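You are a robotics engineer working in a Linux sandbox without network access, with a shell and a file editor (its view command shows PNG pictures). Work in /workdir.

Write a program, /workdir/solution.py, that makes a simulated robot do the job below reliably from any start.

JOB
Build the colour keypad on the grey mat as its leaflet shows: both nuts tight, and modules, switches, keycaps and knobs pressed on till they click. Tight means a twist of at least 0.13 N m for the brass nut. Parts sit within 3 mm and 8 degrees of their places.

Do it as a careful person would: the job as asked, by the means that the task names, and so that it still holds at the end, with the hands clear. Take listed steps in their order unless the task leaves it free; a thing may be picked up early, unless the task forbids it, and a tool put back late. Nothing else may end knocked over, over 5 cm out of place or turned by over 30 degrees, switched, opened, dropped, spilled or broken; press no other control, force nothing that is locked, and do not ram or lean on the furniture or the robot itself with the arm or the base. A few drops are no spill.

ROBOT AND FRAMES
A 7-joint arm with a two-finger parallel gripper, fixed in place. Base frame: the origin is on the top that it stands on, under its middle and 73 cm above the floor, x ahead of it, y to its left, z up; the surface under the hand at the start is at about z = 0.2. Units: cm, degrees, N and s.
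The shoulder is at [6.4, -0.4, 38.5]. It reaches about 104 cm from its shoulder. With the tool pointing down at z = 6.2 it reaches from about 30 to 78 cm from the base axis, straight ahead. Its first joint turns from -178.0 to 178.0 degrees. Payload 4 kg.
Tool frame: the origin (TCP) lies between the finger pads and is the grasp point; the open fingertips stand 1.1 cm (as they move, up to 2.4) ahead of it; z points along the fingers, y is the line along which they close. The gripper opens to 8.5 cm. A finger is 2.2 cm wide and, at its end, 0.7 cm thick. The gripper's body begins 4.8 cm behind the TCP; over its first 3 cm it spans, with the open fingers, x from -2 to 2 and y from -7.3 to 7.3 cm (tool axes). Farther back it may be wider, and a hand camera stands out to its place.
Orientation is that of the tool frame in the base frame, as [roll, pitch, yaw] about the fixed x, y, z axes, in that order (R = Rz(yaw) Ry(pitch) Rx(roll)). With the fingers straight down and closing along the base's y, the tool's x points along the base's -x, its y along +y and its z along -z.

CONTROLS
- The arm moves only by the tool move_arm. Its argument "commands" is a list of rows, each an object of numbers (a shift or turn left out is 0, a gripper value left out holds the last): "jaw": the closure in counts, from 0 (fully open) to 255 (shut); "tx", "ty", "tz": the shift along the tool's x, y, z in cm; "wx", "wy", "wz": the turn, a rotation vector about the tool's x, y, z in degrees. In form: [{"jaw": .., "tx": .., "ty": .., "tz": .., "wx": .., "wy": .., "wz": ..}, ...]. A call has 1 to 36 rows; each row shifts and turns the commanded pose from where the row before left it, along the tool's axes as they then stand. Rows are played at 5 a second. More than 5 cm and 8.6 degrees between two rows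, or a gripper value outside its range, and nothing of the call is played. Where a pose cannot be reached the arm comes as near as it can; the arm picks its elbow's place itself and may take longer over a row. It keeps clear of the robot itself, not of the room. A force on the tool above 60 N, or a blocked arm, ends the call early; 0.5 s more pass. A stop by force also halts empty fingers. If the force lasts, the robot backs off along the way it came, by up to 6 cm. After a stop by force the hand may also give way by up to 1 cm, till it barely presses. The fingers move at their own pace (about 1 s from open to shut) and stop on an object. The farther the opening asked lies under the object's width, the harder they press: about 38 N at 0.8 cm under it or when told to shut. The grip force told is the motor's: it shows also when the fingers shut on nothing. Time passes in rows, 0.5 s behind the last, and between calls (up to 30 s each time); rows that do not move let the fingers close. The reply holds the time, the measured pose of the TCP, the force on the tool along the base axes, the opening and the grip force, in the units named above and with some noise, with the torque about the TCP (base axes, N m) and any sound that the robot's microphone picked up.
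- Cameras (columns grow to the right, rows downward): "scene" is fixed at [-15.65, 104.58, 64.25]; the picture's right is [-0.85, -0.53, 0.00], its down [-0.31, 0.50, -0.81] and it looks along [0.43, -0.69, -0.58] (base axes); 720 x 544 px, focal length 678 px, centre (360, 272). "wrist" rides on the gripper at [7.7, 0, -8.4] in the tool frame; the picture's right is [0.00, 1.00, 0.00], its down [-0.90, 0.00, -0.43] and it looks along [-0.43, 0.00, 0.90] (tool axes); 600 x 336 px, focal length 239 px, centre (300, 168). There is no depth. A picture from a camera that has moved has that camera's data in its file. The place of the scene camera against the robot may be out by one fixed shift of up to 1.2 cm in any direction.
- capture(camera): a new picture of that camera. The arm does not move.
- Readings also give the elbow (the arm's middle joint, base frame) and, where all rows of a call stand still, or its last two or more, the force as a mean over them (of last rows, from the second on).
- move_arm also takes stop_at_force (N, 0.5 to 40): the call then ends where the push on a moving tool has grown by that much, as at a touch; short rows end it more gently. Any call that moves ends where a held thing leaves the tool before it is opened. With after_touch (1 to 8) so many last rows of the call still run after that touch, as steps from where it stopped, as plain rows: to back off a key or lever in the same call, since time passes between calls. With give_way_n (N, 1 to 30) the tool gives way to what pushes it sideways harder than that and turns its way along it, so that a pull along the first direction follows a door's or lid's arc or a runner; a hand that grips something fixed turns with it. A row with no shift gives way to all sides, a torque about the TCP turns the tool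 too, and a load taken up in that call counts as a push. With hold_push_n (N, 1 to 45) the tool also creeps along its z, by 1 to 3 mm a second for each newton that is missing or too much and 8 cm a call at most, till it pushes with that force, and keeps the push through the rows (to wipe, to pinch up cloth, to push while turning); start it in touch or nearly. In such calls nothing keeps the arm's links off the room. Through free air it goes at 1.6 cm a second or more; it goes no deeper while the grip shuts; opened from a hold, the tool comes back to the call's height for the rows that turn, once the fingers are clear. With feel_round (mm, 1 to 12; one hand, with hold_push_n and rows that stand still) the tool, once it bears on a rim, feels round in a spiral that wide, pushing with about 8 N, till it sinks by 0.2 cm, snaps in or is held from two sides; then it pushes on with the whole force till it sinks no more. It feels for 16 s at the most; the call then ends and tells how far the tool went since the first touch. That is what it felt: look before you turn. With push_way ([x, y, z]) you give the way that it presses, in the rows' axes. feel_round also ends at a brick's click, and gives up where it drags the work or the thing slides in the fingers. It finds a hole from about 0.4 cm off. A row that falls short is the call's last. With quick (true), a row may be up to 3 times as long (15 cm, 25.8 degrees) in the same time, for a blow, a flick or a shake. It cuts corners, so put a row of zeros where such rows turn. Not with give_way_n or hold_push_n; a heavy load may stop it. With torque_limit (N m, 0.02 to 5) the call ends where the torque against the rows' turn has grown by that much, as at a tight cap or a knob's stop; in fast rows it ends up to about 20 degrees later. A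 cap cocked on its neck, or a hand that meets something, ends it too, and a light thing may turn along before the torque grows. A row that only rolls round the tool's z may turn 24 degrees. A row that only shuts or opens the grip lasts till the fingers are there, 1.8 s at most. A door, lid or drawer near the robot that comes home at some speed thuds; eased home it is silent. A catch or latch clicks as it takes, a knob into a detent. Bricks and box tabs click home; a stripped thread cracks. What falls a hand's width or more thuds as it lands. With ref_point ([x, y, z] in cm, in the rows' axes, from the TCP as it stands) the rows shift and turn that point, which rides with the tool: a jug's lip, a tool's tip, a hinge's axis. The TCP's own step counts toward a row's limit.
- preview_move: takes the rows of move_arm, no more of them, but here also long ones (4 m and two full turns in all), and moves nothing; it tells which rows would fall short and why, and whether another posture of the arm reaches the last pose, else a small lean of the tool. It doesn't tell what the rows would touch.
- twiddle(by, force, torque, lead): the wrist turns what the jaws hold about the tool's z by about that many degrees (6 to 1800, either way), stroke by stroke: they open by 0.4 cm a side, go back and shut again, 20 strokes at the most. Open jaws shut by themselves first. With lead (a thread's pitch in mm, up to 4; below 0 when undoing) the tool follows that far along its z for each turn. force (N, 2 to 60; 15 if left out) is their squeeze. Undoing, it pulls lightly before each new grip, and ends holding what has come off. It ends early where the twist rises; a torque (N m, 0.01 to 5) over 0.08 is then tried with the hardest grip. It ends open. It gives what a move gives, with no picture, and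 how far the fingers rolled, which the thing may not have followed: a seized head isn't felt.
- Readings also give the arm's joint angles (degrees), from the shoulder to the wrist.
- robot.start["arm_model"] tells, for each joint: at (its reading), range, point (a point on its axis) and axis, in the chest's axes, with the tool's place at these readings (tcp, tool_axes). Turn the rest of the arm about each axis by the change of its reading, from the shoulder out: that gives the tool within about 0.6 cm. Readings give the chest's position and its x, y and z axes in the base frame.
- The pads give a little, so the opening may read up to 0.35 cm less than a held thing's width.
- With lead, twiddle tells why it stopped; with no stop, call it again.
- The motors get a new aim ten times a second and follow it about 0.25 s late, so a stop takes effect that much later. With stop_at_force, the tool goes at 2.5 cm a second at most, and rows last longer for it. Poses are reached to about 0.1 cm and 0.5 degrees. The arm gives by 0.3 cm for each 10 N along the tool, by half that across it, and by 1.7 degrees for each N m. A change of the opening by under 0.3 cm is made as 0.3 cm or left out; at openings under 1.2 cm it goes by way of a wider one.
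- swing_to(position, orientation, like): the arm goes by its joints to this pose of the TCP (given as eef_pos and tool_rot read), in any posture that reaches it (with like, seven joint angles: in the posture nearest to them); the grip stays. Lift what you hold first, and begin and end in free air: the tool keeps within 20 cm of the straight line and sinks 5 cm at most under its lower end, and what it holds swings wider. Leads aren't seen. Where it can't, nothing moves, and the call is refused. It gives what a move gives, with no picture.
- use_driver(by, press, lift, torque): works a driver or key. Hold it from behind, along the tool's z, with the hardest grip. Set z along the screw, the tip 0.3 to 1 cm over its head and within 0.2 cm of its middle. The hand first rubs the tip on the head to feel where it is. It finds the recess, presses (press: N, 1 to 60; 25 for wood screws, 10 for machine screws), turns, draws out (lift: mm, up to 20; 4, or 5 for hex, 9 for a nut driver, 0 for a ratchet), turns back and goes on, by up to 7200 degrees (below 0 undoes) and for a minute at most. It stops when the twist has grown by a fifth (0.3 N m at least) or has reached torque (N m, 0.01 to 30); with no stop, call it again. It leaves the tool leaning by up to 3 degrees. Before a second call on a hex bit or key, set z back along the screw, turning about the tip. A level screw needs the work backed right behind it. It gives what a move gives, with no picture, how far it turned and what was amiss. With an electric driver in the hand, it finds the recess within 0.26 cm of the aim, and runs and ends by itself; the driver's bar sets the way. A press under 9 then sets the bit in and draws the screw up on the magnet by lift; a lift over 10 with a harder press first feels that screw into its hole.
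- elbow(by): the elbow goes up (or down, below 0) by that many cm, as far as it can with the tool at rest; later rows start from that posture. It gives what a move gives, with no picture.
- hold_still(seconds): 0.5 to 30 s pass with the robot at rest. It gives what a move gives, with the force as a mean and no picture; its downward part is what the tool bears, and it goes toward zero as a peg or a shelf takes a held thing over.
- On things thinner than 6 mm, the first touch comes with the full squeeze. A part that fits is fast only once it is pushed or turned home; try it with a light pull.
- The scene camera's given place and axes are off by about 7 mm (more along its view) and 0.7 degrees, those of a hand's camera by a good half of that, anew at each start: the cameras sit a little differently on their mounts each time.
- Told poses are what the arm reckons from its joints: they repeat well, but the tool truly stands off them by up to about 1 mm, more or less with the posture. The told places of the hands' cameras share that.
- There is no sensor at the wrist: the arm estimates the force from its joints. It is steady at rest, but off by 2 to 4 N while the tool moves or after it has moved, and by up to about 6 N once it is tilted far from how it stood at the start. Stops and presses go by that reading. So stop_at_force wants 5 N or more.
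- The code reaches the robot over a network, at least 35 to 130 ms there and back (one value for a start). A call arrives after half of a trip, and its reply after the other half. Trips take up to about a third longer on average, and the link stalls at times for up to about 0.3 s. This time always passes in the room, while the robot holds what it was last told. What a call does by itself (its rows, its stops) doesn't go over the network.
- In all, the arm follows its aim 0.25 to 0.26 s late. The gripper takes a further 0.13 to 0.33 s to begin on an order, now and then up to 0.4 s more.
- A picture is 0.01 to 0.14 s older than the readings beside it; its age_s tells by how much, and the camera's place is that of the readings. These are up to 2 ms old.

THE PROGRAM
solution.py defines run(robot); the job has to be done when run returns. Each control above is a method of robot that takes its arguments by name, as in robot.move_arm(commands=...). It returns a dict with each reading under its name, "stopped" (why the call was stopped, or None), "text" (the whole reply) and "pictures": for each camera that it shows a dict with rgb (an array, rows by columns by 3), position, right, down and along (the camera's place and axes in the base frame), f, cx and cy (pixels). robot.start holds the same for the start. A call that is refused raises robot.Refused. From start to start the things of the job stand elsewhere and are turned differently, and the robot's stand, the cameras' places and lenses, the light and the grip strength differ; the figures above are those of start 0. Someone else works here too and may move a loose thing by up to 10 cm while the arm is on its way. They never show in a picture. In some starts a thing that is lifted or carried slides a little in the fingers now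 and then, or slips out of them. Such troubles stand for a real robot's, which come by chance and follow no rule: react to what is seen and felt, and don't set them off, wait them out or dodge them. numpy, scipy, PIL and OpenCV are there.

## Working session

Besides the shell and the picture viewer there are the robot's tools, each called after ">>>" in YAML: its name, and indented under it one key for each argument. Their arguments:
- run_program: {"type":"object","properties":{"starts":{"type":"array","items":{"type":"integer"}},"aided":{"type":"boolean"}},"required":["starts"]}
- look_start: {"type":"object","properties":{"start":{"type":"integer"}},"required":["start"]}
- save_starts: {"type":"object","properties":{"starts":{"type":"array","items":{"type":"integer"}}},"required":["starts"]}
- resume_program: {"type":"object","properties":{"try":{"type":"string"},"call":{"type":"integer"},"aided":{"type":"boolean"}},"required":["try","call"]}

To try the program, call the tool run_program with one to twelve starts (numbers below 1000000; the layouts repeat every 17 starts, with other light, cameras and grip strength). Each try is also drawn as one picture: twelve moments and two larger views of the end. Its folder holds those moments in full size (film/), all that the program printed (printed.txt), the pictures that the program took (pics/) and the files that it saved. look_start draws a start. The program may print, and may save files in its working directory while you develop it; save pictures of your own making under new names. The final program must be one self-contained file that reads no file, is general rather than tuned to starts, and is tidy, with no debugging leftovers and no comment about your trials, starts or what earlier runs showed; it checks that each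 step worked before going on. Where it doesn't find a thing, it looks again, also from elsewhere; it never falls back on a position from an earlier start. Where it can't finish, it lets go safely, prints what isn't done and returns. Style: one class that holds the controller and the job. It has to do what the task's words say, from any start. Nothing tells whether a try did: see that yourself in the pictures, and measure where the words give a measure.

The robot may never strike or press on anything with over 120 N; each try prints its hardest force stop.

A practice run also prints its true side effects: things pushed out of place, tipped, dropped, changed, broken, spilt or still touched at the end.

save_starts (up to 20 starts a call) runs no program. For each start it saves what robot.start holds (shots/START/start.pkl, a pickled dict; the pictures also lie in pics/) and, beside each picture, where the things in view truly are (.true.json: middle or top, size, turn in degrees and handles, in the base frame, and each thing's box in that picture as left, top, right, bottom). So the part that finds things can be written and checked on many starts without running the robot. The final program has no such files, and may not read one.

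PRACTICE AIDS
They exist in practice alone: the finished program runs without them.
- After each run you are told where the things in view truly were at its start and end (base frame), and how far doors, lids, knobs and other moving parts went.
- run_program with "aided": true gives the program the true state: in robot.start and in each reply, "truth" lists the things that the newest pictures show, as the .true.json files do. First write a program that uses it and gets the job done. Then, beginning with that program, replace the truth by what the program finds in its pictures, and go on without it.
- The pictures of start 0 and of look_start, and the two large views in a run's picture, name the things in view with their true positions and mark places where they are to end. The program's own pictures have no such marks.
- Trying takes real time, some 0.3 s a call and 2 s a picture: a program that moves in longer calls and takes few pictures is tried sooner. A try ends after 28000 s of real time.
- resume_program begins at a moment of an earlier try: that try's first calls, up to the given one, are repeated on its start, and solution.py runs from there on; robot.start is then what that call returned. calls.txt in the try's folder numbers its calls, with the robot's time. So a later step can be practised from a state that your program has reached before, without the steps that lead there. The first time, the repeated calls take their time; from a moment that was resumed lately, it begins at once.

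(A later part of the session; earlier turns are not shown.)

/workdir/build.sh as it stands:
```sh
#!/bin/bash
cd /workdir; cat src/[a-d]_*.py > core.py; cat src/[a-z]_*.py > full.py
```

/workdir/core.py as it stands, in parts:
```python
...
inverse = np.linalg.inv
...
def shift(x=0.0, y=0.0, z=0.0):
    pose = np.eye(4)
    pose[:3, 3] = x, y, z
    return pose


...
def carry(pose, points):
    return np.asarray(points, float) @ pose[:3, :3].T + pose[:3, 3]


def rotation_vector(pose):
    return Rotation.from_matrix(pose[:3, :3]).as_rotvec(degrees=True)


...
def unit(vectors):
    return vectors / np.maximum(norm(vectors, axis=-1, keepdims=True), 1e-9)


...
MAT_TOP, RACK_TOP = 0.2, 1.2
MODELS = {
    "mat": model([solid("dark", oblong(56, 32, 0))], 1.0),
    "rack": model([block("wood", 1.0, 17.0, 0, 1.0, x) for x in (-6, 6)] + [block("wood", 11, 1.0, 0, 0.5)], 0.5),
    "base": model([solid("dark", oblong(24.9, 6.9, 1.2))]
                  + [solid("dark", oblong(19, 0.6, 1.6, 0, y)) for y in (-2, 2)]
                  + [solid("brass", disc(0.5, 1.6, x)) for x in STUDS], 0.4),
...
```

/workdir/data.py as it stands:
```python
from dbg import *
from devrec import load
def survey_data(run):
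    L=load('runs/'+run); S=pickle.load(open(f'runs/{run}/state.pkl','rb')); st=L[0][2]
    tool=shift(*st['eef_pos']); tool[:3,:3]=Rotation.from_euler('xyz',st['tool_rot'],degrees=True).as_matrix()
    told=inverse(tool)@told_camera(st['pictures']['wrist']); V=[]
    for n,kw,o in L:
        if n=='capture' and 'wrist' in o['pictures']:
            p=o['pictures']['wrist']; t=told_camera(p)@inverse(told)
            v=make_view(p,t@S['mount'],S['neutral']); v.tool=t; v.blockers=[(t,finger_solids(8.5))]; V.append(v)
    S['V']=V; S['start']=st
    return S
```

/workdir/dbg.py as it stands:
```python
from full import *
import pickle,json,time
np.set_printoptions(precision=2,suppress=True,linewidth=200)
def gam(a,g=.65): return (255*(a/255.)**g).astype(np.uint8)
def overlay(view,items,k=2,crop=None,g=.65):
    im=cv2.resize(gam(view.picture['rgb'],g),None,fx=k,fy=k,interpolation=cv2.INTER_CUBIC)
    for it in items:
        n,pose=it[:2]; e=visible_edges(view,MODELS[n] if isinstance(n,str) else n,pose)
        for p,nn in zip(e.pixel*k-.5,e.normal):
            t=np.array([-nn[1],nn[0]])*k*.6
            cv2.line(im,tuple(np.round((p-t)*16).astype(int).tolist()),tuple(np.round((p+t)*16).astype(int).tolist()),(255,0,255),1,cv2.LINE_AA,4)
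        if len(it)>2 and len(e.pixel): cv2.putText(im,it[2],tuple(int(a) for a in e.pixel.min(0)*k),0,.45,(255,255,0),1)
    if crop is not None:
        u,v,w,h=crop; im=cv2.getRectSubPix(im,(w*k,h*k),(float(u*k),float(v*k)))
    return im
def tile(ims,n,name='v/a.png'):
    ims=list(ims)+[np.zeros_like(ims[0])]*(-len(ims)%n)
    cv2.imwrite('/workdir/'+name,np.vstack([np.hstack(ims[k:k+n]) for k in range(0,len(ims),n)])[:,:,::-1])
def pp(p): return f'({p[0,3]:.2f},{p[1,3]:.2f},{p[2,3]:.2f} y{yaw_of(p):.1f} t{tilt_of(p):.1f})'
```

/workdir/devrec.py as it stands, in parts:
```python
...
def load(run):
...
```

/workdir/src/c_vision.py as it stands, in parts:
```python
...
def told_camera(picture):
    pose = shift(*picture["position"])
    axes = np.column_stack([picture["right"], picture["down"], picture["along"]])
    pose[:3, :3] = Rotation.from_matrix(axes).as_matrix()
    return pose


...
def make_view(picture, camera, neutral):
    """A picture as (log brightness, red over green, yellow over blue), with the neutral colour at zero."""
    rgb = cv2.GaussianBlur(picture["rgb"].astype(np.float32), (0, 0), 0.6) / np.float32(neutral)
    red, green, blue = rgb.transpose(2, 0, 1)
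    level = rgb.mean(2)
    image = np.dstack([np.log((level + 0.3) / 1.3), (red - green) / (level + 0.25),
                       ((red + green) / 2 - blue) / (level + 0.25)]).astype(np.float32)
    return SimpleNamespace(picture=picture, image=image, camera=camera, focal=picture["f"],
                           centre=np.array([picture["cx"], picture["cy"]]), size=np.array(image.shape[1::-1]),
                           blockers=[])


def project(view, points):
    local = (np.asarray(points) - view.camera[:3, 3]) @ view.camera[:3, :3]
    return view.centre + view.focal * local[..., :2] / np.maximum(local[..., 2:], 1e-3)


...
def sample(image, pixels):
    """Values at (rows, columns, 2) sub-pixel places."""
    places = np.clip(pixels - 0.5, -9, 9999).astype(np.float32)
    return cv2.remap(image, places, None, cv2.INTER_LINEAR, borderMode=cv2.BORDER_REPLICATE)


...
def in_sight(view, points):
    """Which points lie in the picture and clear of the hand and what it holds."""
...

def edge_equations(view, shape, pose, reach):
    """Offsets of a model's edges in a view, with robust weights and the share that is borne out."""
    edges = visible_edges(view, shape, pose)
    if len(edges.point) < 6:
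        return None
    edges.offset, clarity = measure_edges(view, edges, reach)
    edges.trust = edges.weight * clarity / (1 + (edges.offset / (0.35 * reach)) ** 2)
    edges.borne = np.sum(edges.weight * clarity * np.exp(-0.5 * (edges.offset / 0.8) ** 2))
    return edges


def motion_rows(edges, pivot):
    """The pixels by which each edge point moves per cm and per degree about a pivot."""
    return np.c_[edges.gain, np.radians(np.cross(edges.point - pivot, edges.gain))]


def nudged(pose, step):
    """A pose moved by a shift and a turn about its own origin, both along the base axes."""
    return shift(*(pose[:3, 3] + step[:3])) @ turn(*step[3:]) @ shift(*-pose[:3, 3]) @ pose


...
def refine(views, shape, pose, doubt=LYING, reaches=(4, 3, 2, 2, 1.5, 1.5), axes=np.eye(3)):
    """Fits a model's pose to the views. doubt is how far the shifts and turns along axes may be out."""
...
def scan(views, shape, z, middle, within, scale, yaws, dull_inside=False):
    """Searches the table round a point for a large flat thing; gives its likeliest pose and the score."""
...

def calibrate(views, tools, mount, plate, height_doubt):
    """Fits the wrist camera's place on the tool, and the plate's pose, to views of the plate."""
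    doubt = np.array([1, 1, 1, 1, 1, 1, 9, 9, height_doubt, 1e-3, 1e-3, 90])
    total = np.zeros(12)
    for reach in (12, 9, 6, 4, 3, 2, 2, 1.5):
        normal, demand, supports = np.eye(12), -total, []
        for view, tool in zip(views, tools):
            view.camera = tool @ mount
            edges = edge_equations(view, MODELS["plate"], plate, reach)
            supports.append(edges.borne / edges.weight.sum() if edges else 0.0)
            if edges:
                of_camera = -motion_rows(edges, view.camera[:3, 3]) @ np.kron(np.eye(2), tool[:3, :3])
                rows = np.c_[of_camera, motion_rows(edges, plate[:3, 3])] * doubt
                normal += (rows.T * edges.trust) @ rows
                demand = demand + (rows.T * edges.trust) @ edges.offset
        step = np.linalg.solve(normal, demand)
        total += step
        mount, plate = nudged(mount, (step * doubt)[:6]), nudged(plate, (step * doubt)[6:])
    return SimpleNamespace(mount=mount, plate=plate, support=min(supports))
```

>>> run_program:
  starts: [1,3,5,10,11,12,13,14,15,16]
  aided: true

```text
start 1: the program ran to its end; ended at 58 s after 36 calls; force stops 0; side effects: none; picture: runs/008_start1/film.png
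truly, at the start (base frame, cm): keypad base middle [21.1, -47.0, 1.9], turned -90.0 degrees; keypad board middle [34.7, -52.6, 2.4], turned -87.0 degrees; switch plate middle [41.4, -47.0, 1.4], turned -90.0 degrees; brass nut middle [26.9, -26.0, 0.9], turned -35.0 degrees; brass nut middle [30.5, -32.1, 0.9], turned 99.0 degrees; radio module middle [40.4, -26.0, 0.9], turned 146.0 degrees; screen module middle [34.9, -22.1, 0.9], turned -37.0 degrees; key switch middle [25.5, -31.7, 1.1], turned 2.0 degrees; key switch middle [27.6, -36.8, 1.1], turned -152.0 degrees; key switch middle [35.5, -35.1, 1.1], turned 33.0 degrees; key switch middle [42.3, -19.6, 1.1], turned 126.0 degrees; key switch middle [42.0, -31.3, 1.1], turned 5.0 degrees; key switch middle [14.6, -38.9, 1.0], turned 177.0 degrees; red keycap middle [42.9, -69.8, 0.8], turned 175.0 degrees; green keycap middle [32.4, -68.6, 0.8], turned -147.0 degrees; blue keycap middle [42.9, -63.2, 0.8], turned -59.0 degrees
truly, at the end (base frame, cm): keypad base middle [21.1, -47.0, 1.9], turned -90.0 degrees; keypad board middle [34.7, -52.6, 2.4], turned -87.0 degrees; switch plate middle [41.4, -47.0, 1.4], turned -90.0 degrees; brass nut middle [26.9, -26.0, 0.9], turned -35.0 degrees; brass nut middle [30.5, -32.1, 0.9], turned 99.0 degrees; radio module middle [40.4, -26.0, 0.9], turned 146.0 degrees; screen module middle [34.9, -22.1, 0.9], turned -37.0 degrees; key switch middle [25.5, -31.7, 1.1], turned 2.0 degrees; key switch middle [27.6, -36.8, 1.1], turned -152.0 degrees; key switch middle [35.5, -35.1, 1.1], turned 33.0 degrees; key switch middle [42.3, -19.6, 1.1], turned 126.0 degrees; key switch middle [42.0, -31.3, 1.1], turned 5.0 degrees; key switch middle [14.6, -38.9, 1.0],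 turned 177.0 degrees; red keycap middle [42.9, -69.8, 0.8], turned 175.0 degrees; blue keycap middle [42.9, -63.2, 0.8], turned -59.0 degrees; yellow keycap middle [27.4, -52.9, 0.8], turned 108.0 degrees

start 3: the program ran to its end; ended at 59 s after 36 calls; force stops 0; side effects: none; picture: runs/008_start3/film.png
truly, at the start (base frame, cm): keypad base middle [10.0, 44.3, 1.8], turned 24.0 degrees; keypad board middle [27.1, 43.0, 2.4], turned -90.0 degrees; switch plate middle [35.4, 42.3, 1.4], turned -91.0 degrees; brass nut middle [27.4, 59.6, 0.9], turned 82.0 degrees; brass nut middle [34.1, 68.6, 0.9], turned 135.0 degrees; radio module middle [21.7, 61.4, 0.9], turned -2.0 degrees; screen module middle [19.1, 68.2, 0.9], turned -40.0 degrees; key switch middle [12.5, 66.7, 1.1], turned 66.0 degrees; key switch middle [21.7, 55.4, 1.1], turned -173.0 degrees; key switch middle [40.2, 63.9, 1.1], turned 165.0 degrees; key switch middle [9.7, 70.8, 1.0], turned 61.0 degrees; key switch middle [12.2, 57.8, 1.1], turned 139.0 degrees; key switch middle [17.8, 61.3, 1.1], turned 104.0 degrees; red keycap middle [40.7, 15.4, 0.8], turned 150.0 degrees; green keycap middle [14.6, 32.5, 0.8], turned -26.0 degrees; blue keycap middle [21.7, 20.9, 0.8], turned -118.0 degrees
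truly, at the end (base frame, cm): keypad base middle [10.0, 44.3, 1.8], turned 24.0 degrees; keypad board middle [27.1, 43.0, 2.4], turned -90.0 degrees; switch plate middle [35.4, 42.3, 1.4], turned -91.0 degrees; brass nut middle [27.4, 59.6, 0.9], turned 82.0 degrees; brass nut middle [34.1, 68.6, 0.9], turned 135.0 degrees; radio module middle [21.7, 61.4, 0.9], turned -2.0 degrees; screen module middle [19.1, 68.2, 0.9], turned -40.0 degrees; key switch middle [12.5, 66.7, 1.1], turned 66.0 degrees; key switch middle [21.7, 55.4, 1.1], turned -173.0 degrees; key switch middle [40.2, 63.9, 1.1], turned 165.0 degrees; key switch middle [9.7, 70.8, 1.0], turned 61.0 degrees; key switch middle [12.2, 57.8, 1.1], turned 139.0 degrees; key switch middle [17.8, 61.3, 1.1], turned 104.0 degrees; red keycap middle [40.7, 15.4, 0.8], turned 150.0 degrees; green keycap middle [14.6, 32.5, 0.8], turned -26.0 degrees; blue keycap middle [21.7, 20.9, 0.8], turned -118.0 degrees

start 5: the program ran to its end; ended at 52 s after 36 calls; force stops 0; side effects: none; picture: runs/008_start5/film.png
truly, at the start (base frame, cm): keypad base middle [37.4, -22.8, 1.9], turned -175.0 degrees; keypad board middle [38.0, -32.1, 2.4], turned 180.0 degrees; switch plate middle [38.1, -41.9, 1.4], turned 178.0 degrees; brass nut middle [52.8, -28.7, 0.9], turned 97.0 degrees; brass nut middle [59.3, -40.8, 0.9], turned -60.0 degrees; radio module middle [53.9, -14.1, 0.8], turned -107.0 degrees; screen module middle [59.1, -21.2, 0.9], turned -24.0 degrees; key switch middle [59.1, -16.5, 1.1], turned 47.0 degrees; key switch middle [54.2, -33.9, 1.1], turned 90.0 degrees; key switch middle [65.2, -28.5, 1.1], turned -95.0 degrees; key switch middle [44.7, -15.5, 1.1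], turned -89.0 degrees; key switch middle [61.9, -26.3, 1.1], turned 9.0 degrees; key switch middle [59.4, -32.7, 1.1], turned -12.0 degrees; red keycap middle [19.4, -37.8, 0.8], turned -81.0 degrees; green keycap middle [14.9, -44.2, 0.8], turned -11.0 degrees; blue keycap middle [17.8, -21.1, 0.8], turned -126.0 degrees
truly, at the end (base frame, cm): keypad base middle [37.4, -22.8, 1.9], turned -175.0 degrees; keypad board middle [38.0, -32.1, 2.4], turned 180.0 degrees; switch plate middle [38.1, -41.9, 1.4], turned 178.0 degrees; brass nut middle [52.8, -28.7, 0.9], turned 97.0 degrees; brass nut middle [59.3, -40.8, 0.9], turned -60.0 degrees; radio module middle [53.9, -14.1, 0.8], turned -107.0 degrees; screen module middle [59.1, -21.2, 0.9], turned -24.0 degrees; key switch middle [59.1, -16.5, 1.1], turned 47.0 degrees; key switch middle [54.2, -33.9, 1.1], turned 90.0 degrees; key switch middle [65.2, -28.5, 1.1], turned -95.0 degrees; key switch middle [44.7, -15.5, 1.1], turned -89.0 degrees; key switch middle [61.9, -26.3, 1.1], turned 9.0 degrees; key switch middle [59.4, -32.7, 1.1], turned -12.0 degrees; red keycap middle [19.4, -37.8, 0.8], turned -81.0 degrees; green keycap middle [14.9, -44.2, 0.8], turned -11.0 degrees; blue keycap middle [17.8, -21.1, 0.8], turned -126.0 degrees

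start 10: the program ran to its end; ended at 58 s after 36 calls; force stops 0; side effects: none; picture: runs/008_start10/film.png
truly, at the start (base frame, cm): keypad base middle [21.1, 43.0, 1.9], turned -90.0 degrees; keypad board middle [39.3, 18.1, 1.4], turned 102.0 degrees; switch plate middle [41.4, 43.0, 1.4], turned -90.0 degrees; brass nut middle [32.5, 44.7, 0.9], turned 122.0 degrees; brass nut middle [14.8, 65.6, 0.8], turned 50.0 degrees; radio module middle [20.2, 61.6, 0.9], turned 24.0 degrees; screen module middle [25.1, 61.4, 0.9], turned -26.0 degrees; key switch middle [35.4, 64.0, 1.1], turned 174.0 degrees; key switch middle [32.8, 59.4, 1.1], turned 64.0 degrees; key switch middle [21.5, 66.6, 1.1], turned 111.0 degrees; key switch middle [28.2, 68.2, 1.1], turned -37.0 degrees; key switch middle [38.3, 68.1, 1.1], turned -11.0 degrees; key switch middle [37.3, 57.7, 1.1], turned 79.0 degrees; red keycap middle [19.9, 16.8, 0.8], turned -136.0 degrees; green keycap middle [27.0, 47.6, 0.8], turned 93.0 degrees; blue keycap middle [33.1, 54.3, 0.8], turned 113.0 degrees
truly, at the end (base frame, cm): keypad base middle [21.1, 43.0, 1.9], turned -90.0 degrees; keypad board middle [39.3, 18.1, 1.4], turned 102.0 degrees; switch plate middle [41.4, 43.0, 1.4], turned -90.0 degrees; brass nut middle [32.5, 44.7, 0.9], turned 122.0 degrees; brass nut middle [14.8, 65.6, 0.8], turned 50.0 degrees; radio module middle [20.2, 61.6, 0.9], turned 24.0 degrees; screen module middle [25.1, 61.4, 0.9], turned -26.0 degrees; key switch middle [35.4, 64.0, 1.1], turned 174.0 degrees; key switch middle [32.8, 59.4, 1.1], turned 64.0 degrees; key switch middle [21.5, 66.6, 1.1], turned 111.0 degrees; key switch middle [28.2, 68.2, 1.1], turned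 -37.0 degrees; key switch middle [38.3, 68.1, 1.1], turned -11.0 degrees; key switch middle [37.3, 57.7, 1.1], turned 79.0 degrees; red keycap middle [19.9, 16.8, 0.8], turned -136.0 degrees; green keycap middle [27.0, 47.6, 0.8], turned 93.0 degrees; blue keycap middle [33.1, 54.3, 0.8], turned 113.0 degrees

start 11: the program ran to its end; ended at 53 s after 36 calls; force stops 0; side effects: none; picture: runs/008_start11/film.png
truly, at the start (base frame, cm): keypad base middle [33.6, -14.8, 1.8], turned 39.0 degrees; keypad board middle [33.0, -32.1, 2.4], turned 180.0 degrees; switch plate middle [33.0, -41.4, 1.4], turned 180.0 degrees; brass nut middle [50.3, -14.7, 0.8], turned 51.0 degrees; brass nut middle [54.1, -35.6, 0.9], turned -7.0 degrees; radio module middle [57.8, -14.9, 0.9], turned -56.0 degrees; screen module middle [59.0, -33.0, 0.9], turned 59.0 degrees; key switch middle [52.3, -40.3, 1.1], turned -42.0 degrees; key switch middle [54.1, -31.7, 1.1], turned 42.0 degrees; key switch middle [47.3, -41.6, 1.1], turned 102.0 degrees; key switch middle [18.3, -33.8, 1.1], turned 14.0 degrees; key switch middle [50.0, -34.4, 1.1], turned -170.0 degrees; key switch middle [48.8, -24.2, 1.1], turned 114.0 degrees; red keycap middle [6.5, -26.9, 0.8], turned 162.0 degrees; green keycap middle [9.2, -22.1, 0.8], turned -31.0 degrees; blue keycap middle [9.2, -44.9, 0.8], turned 175.0 degrees
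truly, at the end (base frame, cm): keypad base middle [33.6, -14.8, 1.8], turned 39.0 degrees; keypad board middle [33.0, -32.1, 2.4], turned 180.0 degrees; switch plate middle [33.0, -41.4, 1.4], turned 180.0 degrees; brass nut middle [50.3, -14.7, 0.8], turned 51.0 degrees; brass nut middle [54.1, -35.6, 0.9], turned -7.0 degrees; radio module middle [57.8, -14.9, 0.9], turned -56.0 degrees; screen module middle [59.0, -33.0, 0.9], turned 59.0 degrees; key switch middle [52.3, -40.3, 1.1], turned -42.0 degrees; key switch middle [54.1, -31.7, 1.1], turned 42.0 degrees; key switch middle [47.3, -41.6, 1.1], turned 102.0 degrees; key switch middle [18.3, -33.8, 1.1], turned 14.0 degrees; key switch middle [50.0, -34.4, 1.1], turned -170.0 degrees; key switch middle [48.8, -24.2, 1.1], turned 114.0 degrees; red keycap middle [6.5, -26.9, 0.8], turned 162.0 degrees; green keycap middle [9.2, -22.1, 0.8], turned -31.0 degrees; blue keycap middle [9.2, -44.9, 0.8], turned 175.0 degrees

start 12: the program ran to its end; ended at 59 s after 36 calls; force stops 0; side effects: none; picture: runs/008_start12/film.png
truly, at the start (base frame, cm): keypad base middle [21.5, 37.1, 1.9], turned -92.0 degrees; keypad board middle [30.6, 39.3, 2.4], turned 89.0 degrees; switch plate middle [41.4, 38.0, 1.4], turned -90.0 degrees; brass nut middle [26.0, 59.4, 0.9], turned -117.0 degrees; brass nut middle [14.6, 40.8, 0.8], turned 4.0 degrees; radio module middle [21.7, 55.0, 0.9], turned 3.0 degrees; screen module middle [31.8, 59.9, 0.9], turned -96.0 degrees; key switch middle [41.5, 58.3, 1.1], turned 20.0 degrees; key switch middle [31.5, 54.8, 1.1], turned 60.0 degrees; key switch middle [43.5, 62.0, 1.1], turned -1.0 degrees; key switch middle [18.3, 54.1, 1.1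], turned -97.0 degrees; key switch middle [18.1, 64.0, 1.1], turned 72.0 degrees; key switch middle [39.1, 62.6, 1.1], turned 135.0 degrees; red keycap middle [29.4, 15.5, 0.8], turned 111.0 degrees; green keycap middle [15.5, 11.3, 0.8], turned 49.0 degrees; blue keycap middle [42.2, 15.6, 0.8], turned -51.0 degrees
truly, at the end (base frame, cm): keypad base middle [21.5, 37.1, 1.9], turned -92.0 degrees; keypad board middle [30.6, 39.3, 2.4], turned 89.0 degrees; switch plate middle [41.4, 38.0, 1.4], turned -90.0 degrees; brass nut middle [26.0, 59.4, 0.9], turned -117.0 degrees; brass nut middle [14.6, 40.8, 0.8], turned 4.0 degrees; radio module middle [21.7, 55.0, 0.9], turned 3.0 degrees; screen module middle [31.8, 59.9, 0.9], turned -96.0 degrees; key switch middle [41.5, 58.3, 1.1], turned 20.0 degrees; key switch middle [31.5, 54.8, 1.1], turned 60.0 degrees; key switch middle [43.5, 62.0, 1.1], turned -1.0 degrees; key switch middle [18.3, 54.1, 1.1], turned -97.0 degrees; key switch middle [18.1, 64.0, 1.1], turned 72.0 degrees; key switch middle [39.1, 62.6, 1.1], turned 135.0 degrees; red keycap middle [29.4, 15.5, 0.8], turned 111.0 degrees; green keycap middle [15.5, 11.3, 0.8], turned 49.0 degrees; blue keycap middle [42.2, 15.6, 0.8], turned -51.0 degrees

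start 13: the program ran to its end; ended at 53 s after 36 calls; force stops 0; side effects: none; picture: runs/008_start13/film.png
truly, at the start (base frame, cm): keypad base middle [38.3, 8.4, 1.9], turned -135.0 degrees; keypad board middle [46.0, 0.6, 2.4], turned -135.0 degrees; switch plate middle [52.0, -5.8, 1.4], turned -138.0 degrees; brass nut middle [55.1, 17.2, 0.9], turned -109.0 degrees; brass nut middle [51.7, 21.7, 0.9], turned 62.0 degrees; radio module middle [57.3, 23.7, 0.9], turned 145.0 degrees; screen module middle [60.4, 9.1, 0.9], turned 5.0 degrees; key switch middle [70.8, 7.7, 1.1], turned 98.0 degrees; key switch middle [31.9, 11.0, 1.0], turned -18.0 degrees; key switch middle [48.3, 24.7, 1.1], turned -58.0 degrees; key switch middle [57.6, 13.6, 1.1], turned 149.0 degrees; key switch middle [65.5, 11.5, 1.1], turned -177.0 degrees; key switch middle [66.1, 2.4, 1.1], turned -132.0 degrees; red keycap middle [21.5, -6.2, 0.8], turned -76.0 degrees; green keycap middle [34.4, -3.5, 0.8], turned -129.0 degrees; blue keycap middle [37.2, -12.6, 0.8], turned -6.0 degrees
truly, at the end (base frame, cm): keypad base middle [38.3, 8.4, 1.9], turned -135.0 degrees; keypad board middle [46.0, 0.6, 2.4], turned -135.0 degrees; switch plate middle [52.0, -5.8, 1.4], turned -138.0 degrees; brass nut middle [55.1, 17.2, 0.9], turned -109.0 degrees; brass nut middle [51.7, 21.7, 0.9], turned 62.0 degrees; radio module middle [57.3, 23.7, 0.9], turned 145.0 degrees; screen module middle [60.4, 9.1, 0.9], turned 5.0 degrees; key switch middle [70.8, 7.7, 1.1], turned 98.0 degrees; key switch middle [31.9, 11.0, 1.0], turned -18.0 degrees; key switch middle [48.3, 24.7, 1.1], turned -58.0 degrees; key switch middle [57.6, 13.6, 1.1], turned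 149.0 degrees; key switch middle [65.5, 11.5, 1.1], turned -177.0 degrees; key switch middle [66.1, 2.4, 1.1], turned -132.0 degrees; red keycap middle [21.5, -6.2, 0.8], turned -76.0 degrees; green keycap middle [34.4, -3.5, 0.8], turned -129.0 degrees; blue keycap middle [37.2, -12.6, 0.8], turned -6.0 degrees

start 14: the program ran to its end; ended at 57 s after 36 calls; force stops 0; side effects: none; picture: runs/008_start14/film.png
truly, at the start (base frame, cm): keypad base middle [14.7, 36.0, 1.8], turned 174.0 degrees; keypad board middle [32.1, 38.0, 2.4], turned -90.0 degrees; switch plate middle [40.0, 38.1, 1.4], turned -92.0 degrees; brass nut middle [29.8, 52.7, 0.9], turned -118.0 degrees; brass nut middle [23.1, 56.4, 0.9], turned -114.0 degrees; radio module middle [19.0, 51.0, 0.9], turned -166.0 degrees; screen module middle [29.8, 60.2, 0.9], turned 78.0 degrees; key switch middle [26.7, 48.2, 1.1], turned -74.0 degrees; key switch middle [23.9, 52.4, 1.1], turned 18.0 degrees; key switch middle [36.4, 53.1, 1.1], turned -147.0 degrees; key switch middle [20.8, 61.8, 1.1], turned -112.0 degrees; key switch middle [17.4, 55.8, 1.1], turned 75.0 degrees; key switch middle [29.0, 64.8, 1.1], turned 53.0 degrees; red keycap middle [36.3, 18.0, 0.8], turned -48.0 degrees; green keycap middle [19.2, 19.7, 0.8], turned 158.0 degrees; blue keycap middle [38.0, 22.8, 0.8], turned -1.0 degrees
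truly, at the end (base frame, cm): keypad base middle [14.7, 36.0, 1.8], turned 174.0 degrees; keypad board middle [32.1, 38.0, 2.4], turned -90.0 degrees; switch plate middle [40.0, 38.1, 1.4], turned -92.0 degrees; brass nut middle [29.8, 52.7, 0.9], turned -118.0 degrees; brass nut middle [23.1, 56.4, 0.9], turned -114.0 degrees; radio module middle [19.0, 51.0, 0.9], turned -166.0 degrees; screen module middle [29.8, 60.2, 0.9], turned 78.0 degrees; key switch middle [26.7, 48.2, 1.1], turned -74.0 degrees; key switch middle [23.9, 52.4, 1.1], turned 18.0 degrees; key switch middle [36.4, 53.1, 1.1], turned -147.0 degrees; key switch middle [20.8, 61.8, 1.1], turned -112.0 degrees; key switch middle [17.4, 55.8, 1.1], turned 75.0 degrees; key switch middle [29.0, 64.8, 1.1], turned 53.0 degrees; red keycap middle [36.3, 18.0, 0.8], turned -48.0 degrees; green keycap middle [19.2, 19.7, 0.8], turned 158.0 degrees; blue keycap middle [38.0, 22.8, 0.8], turned -1.0 degrees

start 15: the program ran to its end; ended at 55 s after 36 calls; force stops 0; side effects: none; picture: runs/008_start15/film.png
truly, at the start (base frame, cm): keypad base middle [10.0, 40.9, 1.8], turned 25.0 degrees; keypad board middle [27.1, 43.0, 2.4], turned -90.0 degrees; switch plate middle [36.4, 43.0, 1.4], turned -90.0 degrees; brass nut middle [18.3, 67.7, 0.9], turned -28.0 degrees; brass nut middle [21.1, 56.6, 0.9], turned -36.0 degrees; radio module middle [11.7, 66.9, 0.9], turned 96.0 degrees; screen module middle [15.5, 61.3, 0.9], turned -107.0 degrees; key switch middle [15.4, 54.3, 1.1], turned 61.0 degrees; key switch middle [26.2, 65.7, 1.1], turned 133.0 degrees; key switch middle [38.4, 62.4, 1.1], turned -157.0 degrees; key switch middle [38.2, 58.3, 1.1],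 turned -172.0 degrees; key switch middle [33.1, 68.6, 1.1], turned -69.0 degrees; key switch middle [11.7, 54.8, 1.1], turned 83.0 degrees; red keycap middle [17.2, 20.4, 0.8], turned -13.0 degrees; green keycap middle [34.8, 21.4, 0.8], turned 91.0 degrees; blue keycap middle [14.0, 25.3, 0.8], turned -155.0 degrees
truly, at the end (base frame, cm): keypad base middle [10.0, 40.9, 1.8], turned 25.0 degrees; keypad board middle [27.1, 43.0, 2.4], turned -90.0 degrees; switch plate middle [36.4, 43.0, 1.4], turned -90.0 degrees; brass nut middle [18.3, 67.7, 0.9], turned -28.0 degrees; brass nut middle [21.1, 56.6, 0.9], turned -36.0 degrees; radio module middle [11.7, 66.9, 0.9], turned 96.0 degrees; screen module middle [15.5, 61.3, 0.9], turned -107.0 degrees; key switch middle [15.4, 54.3, 1.1], turned 61.0 degrees; key switch middle [26.2, 65.7, 1.1], turned 133.0 degrees; key switch middle [38.4, 62.4, 1.1], turned -157.0 degrees; key switch middle [38.2, 58.3, 1.1], turned -172.0 degrees; key switch middle [33.1, 68.6, 1.1], turned -69.0 degrees; key switch middle [11.7, 54.8, 1.1], turned 83.0 degrees; red keycap middle [17.2, 20.4, 0.8], turned -13.0 degrees; green keycap middle [34.8, 21.4, 0.8], turned 91.0 degrees; blue keycap middle [14.0, 25.3, 0.8], turned -155.0 degrees

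start 16: the program ran to its end; ended at 57 s after 36 calls; force stops 0; side effects: none; picture: runs/008_start16/film.png
truly, at the start (base frame, cm): keypad base middle [38.4, 8.1, 1.9], turned -133.0 degrees; keypad board middle [45.1, 0.7, 2.4], turned -135.0 degrees; switch plate middle [52.6, -5.9, 1.4], turned -135.0 degrees; brass nut middle [58.6, 17.7, 0.9], turned 42.0 degrees; brass nut middle [55.8, 21.0, 0.9], turned -147.0 degrees; radio module middle [59.3, 8.1, 0.9], turned 20.0 degrees; screen module middle [56.3, 12.3, 0.9], turned 126.0 degrees; key switch middle [67.1, 8.6, 1.1], turned 142.0 degrees; key switch middle [62.5, 11.4, 1.1], turned 97.0 degrees; key switch middle [53.3, 15.3, 1.1], turned -66.0 degrees; key switch middle [69.9, 13.5, 1.1], turned -170.0 degrees; key switch middle [71.6, 9.6, 1.1], turned -20.0 degrees; key switch middle [69.6, 5.5, 1.1], turned 110.0 degrees; red keycap middle [21.9, -11.9, 0.8], turned -109.0 degrees; green keycap middle [27.8, -10.8, 0.8], turned 161.0 degrees; blue keycap middle [34.6, -11.8, 0.8], turned 101.0 degrees
truly, at the end (base frame, cm): keypad base middle [38.4, 8.1, 1.9], turned -133.0 degrees; keypad board middle [45.1, 0.7, 2.4], turned -135.0 degrees; switch plate middle [52.6, -5.9, 1.4], turned -135.0 degrees; brass nut middle [58.6, 17.7, 0.9], turned 42.0 degrees; brass nut middle [55.8, 21.0, 0.9], turned -147.0 degrees; radio module middle [59.3, 8.1, 0.9], turned 20.0 degrees; screen module middle [56.3, 12.3, 0.9], turned 126.0 degrees; key switch middle [67.1, 8.6, 1.1], turned 142.0 degrees; key switch middle [62.5, 11.4, 1.1], turned 97.0 degrees; key switch middle [53.3, 15.3, 1.1], turned -66.0 degrees; key switch middle [69.9, 13.5, 1.1], turned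 -170.0 degrees; key switch middle [71.6, 9.6, 1.1], turned -20.0 degrees; key switch middle [69.6, 5.5, 1.1], turned 110.0 degrees; red keycap middle [21.9, -11.9, 0.8], turned -109.0 degrees; green keycap middle [27.8, -10.8, 0.8], turned 161.0 degrees; blue keycap middle [34.6, -11.8, 0.8], turned 101.0 degrees
```

```bash
cd /workdir && for k in 1 3 5 10 11 12 13 14 15 16; do echo $k $(grep -E '^(mat|plate|cal)' runs/008_start$k/log.txt | cut -c1-130| sed -E 's/([0-9]\.[0-9]{2})[0-9]+/\1/g' | awk 'NR!=3'); done
cat >> data.py <<'E'
RUNS={0:'006_start0',2:'006_start2',4:'007_start4',6:'007_start6',7:'007_start7',8:'007_start8',9:'007_start9',**{k:f'008_start{k}' for k in (1,3,5,10,11,12,13,14,15,16)}}
def truth(k):
    return json.load(open(f'shots/{k}/pics/000_scene.true.json'))['things']
def ortho(V,mat,z,scale=14,u=(-38,42),v=(-32,19)):
    X,Y=np.meshgrid(np.arange(*u,1/scale),np.arange(v[1],v[0],-1/scale))
    G=carry(mat,np.dstack([X,Y,np.full_like(X,z-.2)])); acc=0;W=0
    for w in V:
        seen=in_sight(w,G.reshape(-1,3)).reshape(X.shape)
        ray=unit(G-w.camera[:3,3]); wt=seen*ray[...,2]**24/norm(G-w.camera[:3,3],axis=2)**2
        acc=acc+wt[...,None]*sample(w.picture['rgb'].astype(np.float32),project(w,G)); W=W+wt
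    return (acc/np.maximum(W,1e-20)[...,None]).astype(np.uint8)
E
python - <<'E'
import sys; sys.path.insert(0,'/workdir')
from data import *
ims=[]
for k in range(17):
    S=survey_data(RUNS[k]); im=gam(ortho(S['V'][1:1+S['nv']],S['mat'],1.2,6)); cv2.putText(im,str(k),(5,20),0,.7,(255,255,0),2); ims.append(im)
tile(ims,4)
E
```

```text
1 mat 0.30 (30.66,-47.40,0.20 y-89.8 t0.0) [78. 76. 75.] plate 0.75 (40.99,-46.74,1.20 y-90.0 t0.0) cal 4 0.15 (40.92,-46.88,1.20 y-86.2 t0.0) [ 7.96 -0.13 -8.74] [-0.66 0.11 -3.78]
3 mat 0.30 (25.90,42.68,0.20 y-90.2 t0.0) [81. 85. 87.] plate 0.83 (35.23,42.68,1.20 y-90.0 t0.0) cal 4 0.84 (35.25,42.27,1.20 y-90.5 t0.0) [ 7.8 0.09 -8.7 ] [-0.17 0.11 -0.43]
5 mat 0.34 (37.39,-31.43,0.20 y179.9 t0.0) [78. 79. 82.] plate 0.85 (38.05,-42.43,1.20 y178.0 t0.0) cal 4 0.85 (37.97,-42.04,1.20 y177.6 t0.0) [ 7.39 0.12 -8.38] [ 0.29 0.32 -0.11]
10 mat 0.32 (30.71,42.78,0.20 y-89.6 t0.0) [76.5 74. 68.5] plate 0.74 (41.04,43.45,1.20 y-90.0 t0.0) cal 4 0.89 (41.41,43.17,1.20 y-89.7 t0.0) [ 7.99 0.23 -8.83] [-0.35 -0.05 0.15]
11 mat 0.35 (32.56,-30.87,0.20 y-179.7 t0.0) [107. 110. 118.] plate 0.81 (32.89,-41.21,1.20 y180.0 t0.0) cal 4 0.61 (32.98,-41.18,1.20 y-179.9 t0.0) [ 7.68 0.19 -7.97] [-0.11 0.05 0.23]
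12 mat 0.32 (31.44,37.28,0.20 y-90.2 t0.0) [80. 81. 80.] plate 0.85 (41.77,37.95,1.20 y-90.0 t0.0) cal 4 0.75 (41.42,37.82,1.20 y-89.7 t0.0) [ 7.17 -0.16 -8.8 ] [-0.21 0.36 -0.52]
13 mat 0.22 (44.39,0.87,0.20 y-134.7 t0.0) [64. 61.5 56. ] plate 0.66 (52.06,-5.79,1.20 y-138.0 t0.0) cal 4 0.68 (51.93,-5.55,1.20 y-138.2 t0.0) [ 7.53 0.06 -9.13] [-0.14 0.36 -0. ]
14 mat 0.39 (31.22,37.61,0.20 y-89.8 t0.0) [71. 73. 79.] plate 0.85 (40.22,38.28,1.20 y-92.0 t0.0) cal 4 0.93 (39.91,38.02,1.20 y-92.2 t0.0) [ 7.66 0.36 -8.49] [ 0.1 -0.06 0.14]
15 mat 0.34 (26.45,44.02,0.20 y-90.0 t0.0) [67. 65. 64.5] plate 0.81 (36.45,43.68,1.20 y-90.0 t0.0) cal 4 0.74 (36.47,43.12,1.20 y-89.9 t0.0) [ 7.42 0.43 -7.92] [-0.27 -0.12 -0.1 ]
16 mat 0.42 (44.93,0.77,0.20 y-135.3 t0.0) [70.5 68. 65.5] plate 0.77 (52.93,-5.90,1.20 y-134.0 t0.0) cal 4 0.84 (52.67,-5.84,1.20 y-134.8 t0.0) [ 7.43 0.33 -8.94] [ 0.32 0.05 -0.5 ]
```

View /workdir/v/a.png

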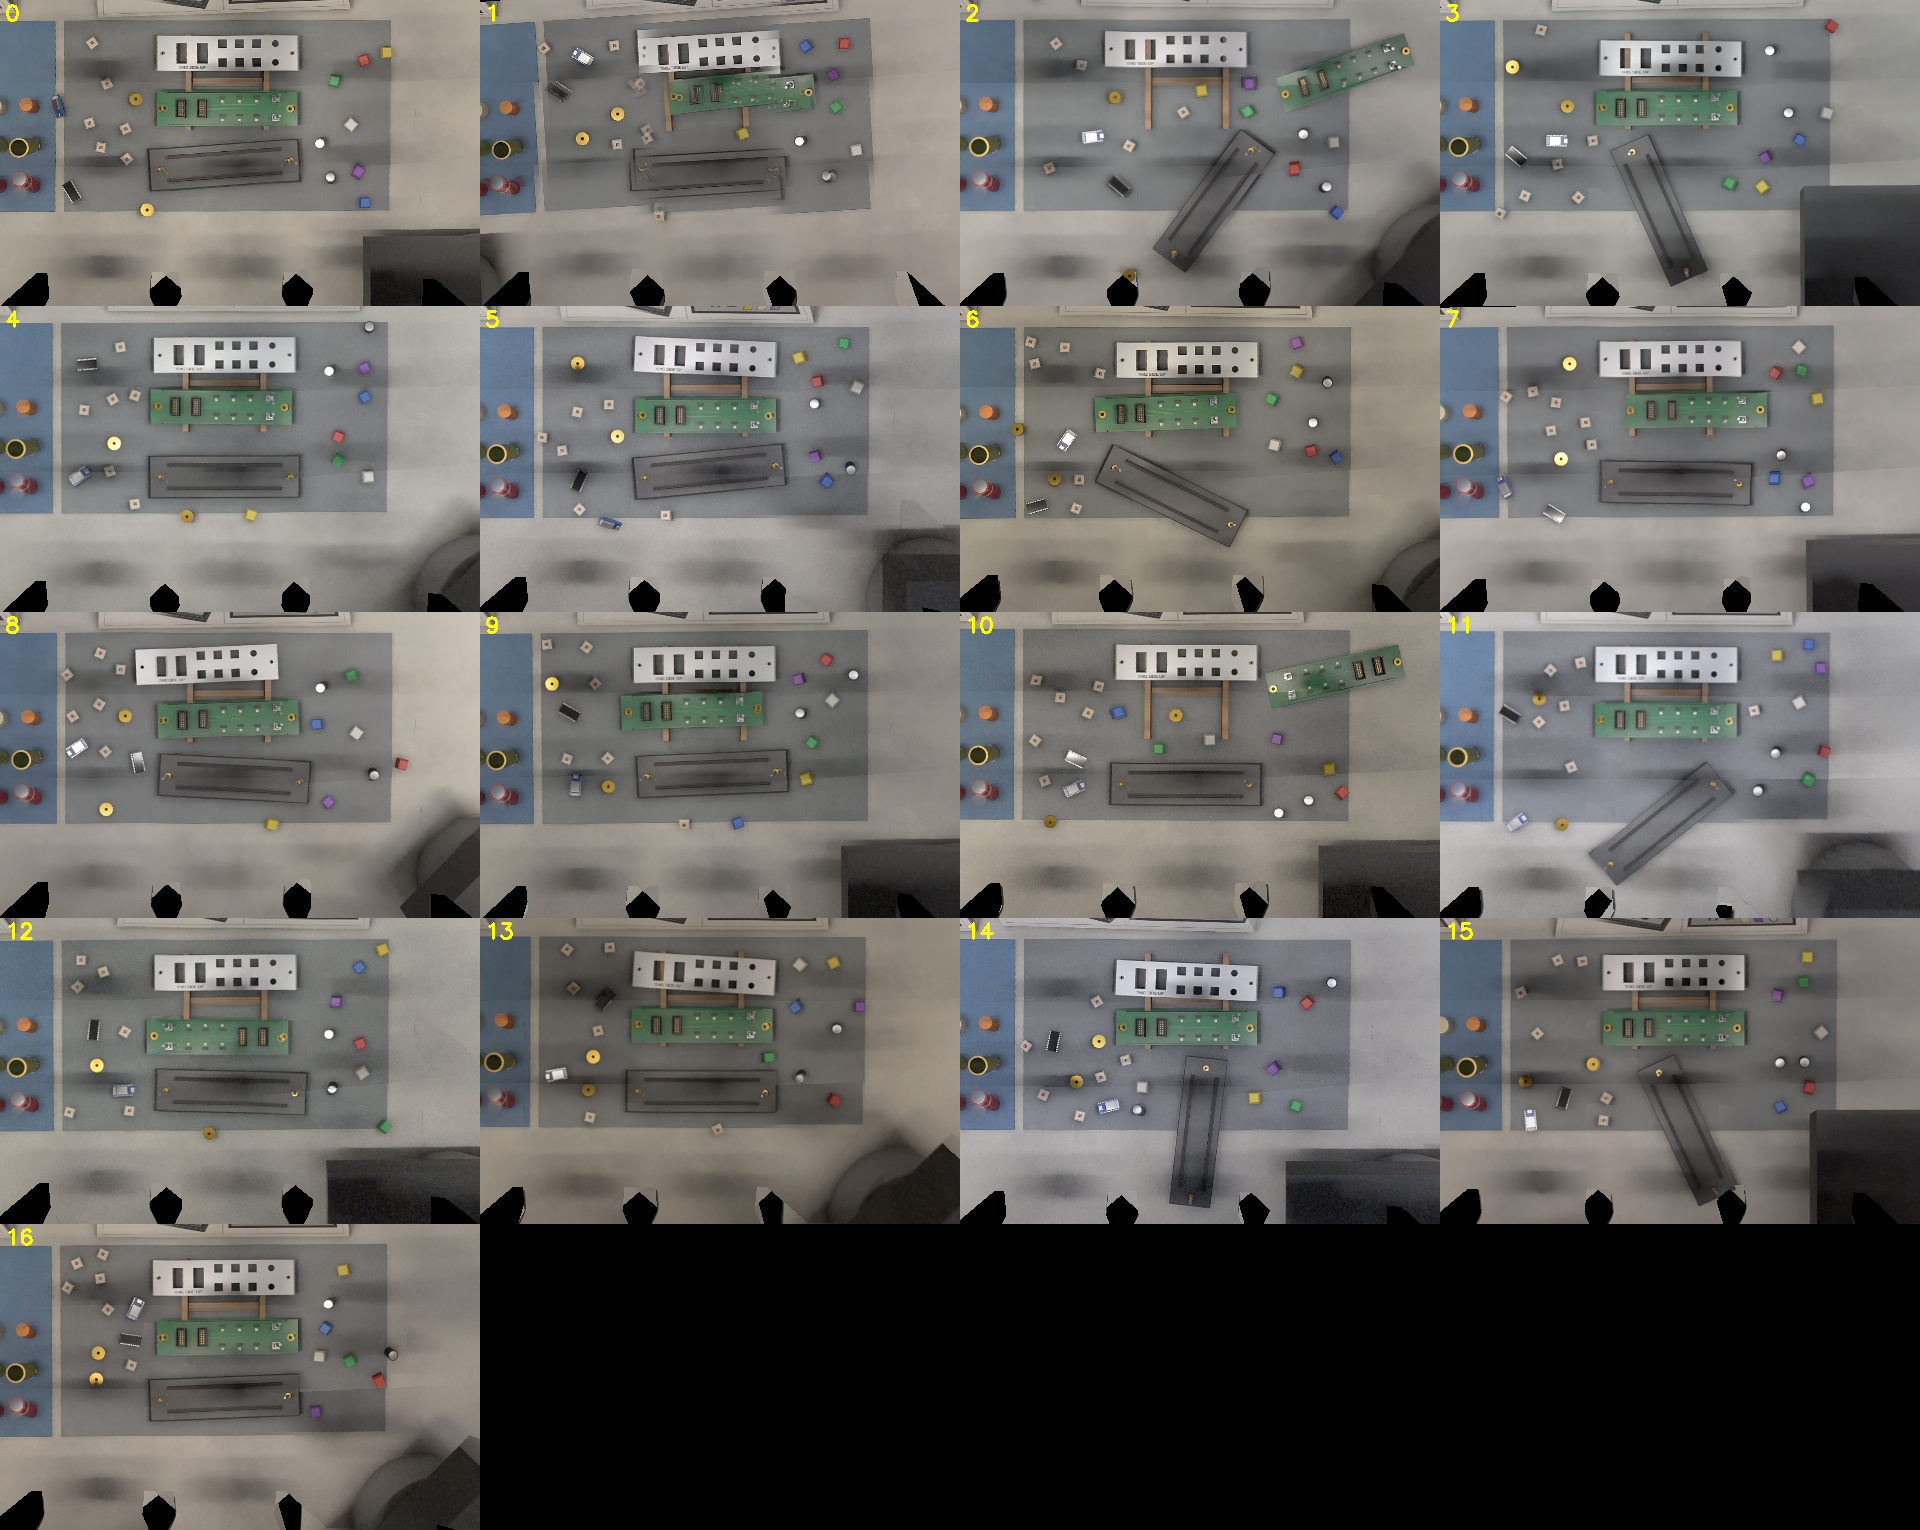

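```bash
cd /workdir && python - <<'E'
s=open('src/c_vision.py').read()
s=s.replace('''    return SimpleNamespace(picture=picture, image=image, camera=camera, focal=picture["f"],
                           centre=np.array([picture["cx"], picture["cy"]]), size=np.array(image.shape[1::-1]),
                           blockers=[])''','''    return SimpleNamespace(picture=picture, image=image, slope=np.dstack(np.gradient(image, axis=(1, 0))),
                           camera=camera, focal=picture["f"], centre=np.array([picture["cx"], picture["cy"]]),
                           size=np.array(image.shape[1::-1]), blockers=[])''')
s=s.replace('''def edge_equations(''','''def best_shift(view, edges, reach):
    """The whole-pixel shift that lays a model's edges best on the picture's, and how well they lie then."""
    steps = np.arange(-reach, reach + 1)
    columns = np.clip(edges.pixel[:, :1].astype(int) + steps, 0, view.size[0] - 1)
    rows = np.clip(edges.pixel[:, 1:].astype(int) + steps, 0, view.size[1] - 1)
    wanted = -(edges.normal[:, :, None] * edges.contrast[:, None]).reshape(-1, 6, 1).astype(np.float32)
    drop = (view.slope[rows[:, :, None], columns[:, None]].reshape(len(rows), -1, 6) @ wanted)[..., 0]
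    scores = edges.weight @ (drop / (np.abs(drop) + 0.04)) / edges.weight.sum()
    row, column = divmod(scores.argmax(), len(steps))
    return np.array([steps[column], steps[row]]), scores.max()


def edge_equations(''')
a=s.index('def calibrate')
s=s[:a]+'''def calibrate(views, mount, plate):
    """Fits the wrist camera's place on the tool, and the plate's pose, to views of the plate."""
    doubt = np.array([1, 1, 1, 0.6, 0.6, 0.6, 9, 9, 1e-3, 1e-3, 1e-3, 3])
    total = np.zeros(12)
    for reach in (20, 8, 4, 3, 2, 2, 1.5, 1.5):
        normal, demand, supports = np.eye(12), -total, []
        for view in views:
            view.camera = view.tool @ mount
            edges = edge_equations(view, MODELS["plate"], plate, reach)
            supports.append(edges.borne / edges.weight.sum() if edges else 0.0)
            if edges:
                if reach > 4:
                    edges.offset, edges.trust = edges.normal @ best_shift(view, edges, reach)[0], edges.weight / 50
                of_camera = -motion_rows(edges, view.camera[:3, 3]) @ np.kron(np.eye(2), view.tool[:3, :3])
                rows = np.c_[of_camera, motion_rows(edges, plate[:3, 3])] * doubt
                normal += (rows.T * edges.trust) @ rows
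                demand = demand + (rows.T * edges.trust) @ edges.offset
        step = np.linalg.solve(normal, demand)
        total += step
        mount, plate = nudged(mount, (step * doubt)[:6]), nudged(plate, (step * doubt)[6:])
    return SimpleNamespace(mount=mount, plate=plate, support=min(supports))


'''
open('src/c_vision.py','w').write(s)
E
./build.sh; cat > t_cal.py <<'E'
from data import *
for k in range(17):
    S=survey_data(RUNS[k]); V=S['V']; nv=S['nv']; st=S['start']
    tool=shift(*st['eef_pos']); tool[:3,:3]=Rotation.from_euler('xyz',st['tool_rot'],degrees=True).as_matrix()
    told=inverse(tool)@told_camera(st['pictures']['wrist'])
    for v in V: v.camera=v.tool@told
    t=time.time()
    f=scan(V[1:1+nv],MODELS['plate'],RACK_TOP,S['mat'][:2,3],30,3,range(0,360,2)); t1=time.time()
    pl=refine(V[1:1+nv],MODELS['plate'],f.pose).pose
    c=calibrate(V[1+nv:5+nv],told,pl)
    for v in V: v.camera=v.tool@c.mount
    m=refine(V[:1+nv],MODELS['mat'],S['mat'],reaches=(12,10,8,6,4,3,2))
    print(k,round(f.score,2),round(c.support,2),pp(c.plate),truth(k)[2]['centre'],c.mount[:3,3]-S['mount'][:3,3],rotation_vector(c.mount@inverse(told)),pp(m.pose),round(m.support,2),round(t1-t,1))
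    S2=pickle.load(open(f'runs/{RUNS[k]}/state.pkl','rb')); S2.update(mount=c.mount,plate=c.plate,mat=m.pose); pickle.dump(S2,open(f'runs/{RUNS[k]}/state.pkl','wb'))
E
python t_cal.py
```

```text
0 0.88 0.92 (41.37,42.82,1.20 y-89.8 t0.0) [41.4, 43.0, 1.4] [0. 0. 0.] [-0.07  0.3  -0.42] (31.09,42.85,0.20 y-89.9 t0.0) 0.44 1.0
1 0.75 0.94 (41.47,-47.20,1.20 y-89.8 t0.0) [41.4, -47.0, 1.4] [0.59 0.37 0.05] [-0.29 -0.51 -0.09] (31.15,-47.73,0.20 y-89.9 t0.0) 0.63 0.8
2 0.81 0.8 (57.85,5.71,1.20 y-134.9 t0.0) [57.9, 5.6, 1.4] [0.01 0.   0.  ] [-0.26  0.24 -0.48] (48.45,11.62,0.20 y-134.9 t0.0) 0.45 0.9
3 0.83 0.85 (35.25,42.27,1.20 y-90.5 t0.0) [35.4, 42.3, 1.4] [0. 0. 0.] [-0.16  0.11 -0.42] (25.98,42.40,0.20 y-89.9 t0.0) 0.57 0.8
4 0.78 0.79 (59.50,1.04,1.20 y-135.2 t0.0) [59.7, 1.1, 1.4] [ 0.01 -0.    0.  ] [0.13 0.77 0.16] (51.85,7.90,0.20 y-135.1 t0.0) 0.59 0.8
5 0.85 0.85 (37.96,-42.04,1.20 y177.6 t0.0) [38.1, -41.9, 1.4] [ 0.01 -0.    0.  ] [ 0.28  0.3  -0.11] (37.30,-31.25,0.20 y-180.0 t0.0) 0.66 0.9
6 0.85 0.95 (59.80,1.28,1.20 y-134.9 t0.0) [59.7, 1.1, 1.4] [-0. -0. -0.] [ 0.21 -0.27 -0.28] (52.19,8.32,0.20 y-134.9 t0.0) 0.55 0.8
7 0.83 0.76 (41.35,42.91,1.20 y-89.7 t0.0) [41.4, 43.0, 1.4] [0.01 0.   0.  ] [ 0.    0.32 -0.73] (31.08,43.53,0.20 y-89.9 t0.0) 0.42 0.8
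8 0.88 0.84 (7.22,-59.07,1.20 y137.6 t0.0) [7.3, -58.9, 1.4] [ 0.01 -0.    0.  ] [ 0.1   0.26 -0.19] (12.32,-49.42,0.20 y135.1 t0.0) 0.53 0.8
9 0.68 0.86 (41.28,42.92,1.20 y-90.1 t0.0) [41.4, 43.0, 1.4] [0. 0. 0.] [-0.13  0.18 -0.57] (30.99,42.36,0.20 y-90.1 t0.0) 0.61 0.7
10 0.75 0.89 (41.41,43.17,1.20 y-89.7 t0.0) [41.4, 43.0, 1.4] [-0.  0.  0.] [-0.35 -0.05  0.15] (31.07,42.64,0.20 y-89.9 t0.0) 0.68 0.6
11 0.81 0.61 (32.98,-41.18,1.20 y-180.0 t0.0) [33.0, -41.4, 1.4] [ 0.01 -0.    0.  ] [-0.11  0.03  0.25] (32.39,-30.89,0.20 y-179.9 t0.0) 0.48 0.7
12 0.85 0.76 (41.42,37.82,1.20 y-89.7 t0.0) [41.4, 38.0, 1.4] [0.01 0.01 0.  ] [-0.18  0.33 -0.5 ] (31.19,37.24,0.20 y-89.9 t0.0) 0.48 0.7
13 0.66 0.68 (51.93,-5.54,1.20 y-138.2 t0.0) [52.0, -5.8, 1.4] [0.01 0.   0.01] [-0.13  0.33  0.  ] (44.85,1.07,0.20 y-134.9 t0.0) 0.55 0.7
14 0.85 0.93 (39.91,38.02,1.20 y-92.2 t0.0) [40.0, 38.1, 1.4] [-0. -0. -0.] [ 0.1  -0.06  0.14] (30.96,37.35,0.20 y-89.9 t0.0) 0.65 0.7
15 0.82 0.74 (36.47,43.12,1.20 y-89.9 t0.0) [36.4, 43.0, 1.4] [-0.  0.  0.] [-0.27 -0.11 -0.1 ] (26.17,43.67,0.20 y-89.9 t0.0) 0.58 0.7
16 0.78 0.85 (52.67,-5.84,1.20 y-134.8 t0.0) [52.6, -5.9, 1.4] [-0. -0.  0.] [ 0.32  0.05 -0.49] (45.01,1.01,0.20 y-134.9 t0.0) 0.65 0.7
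```

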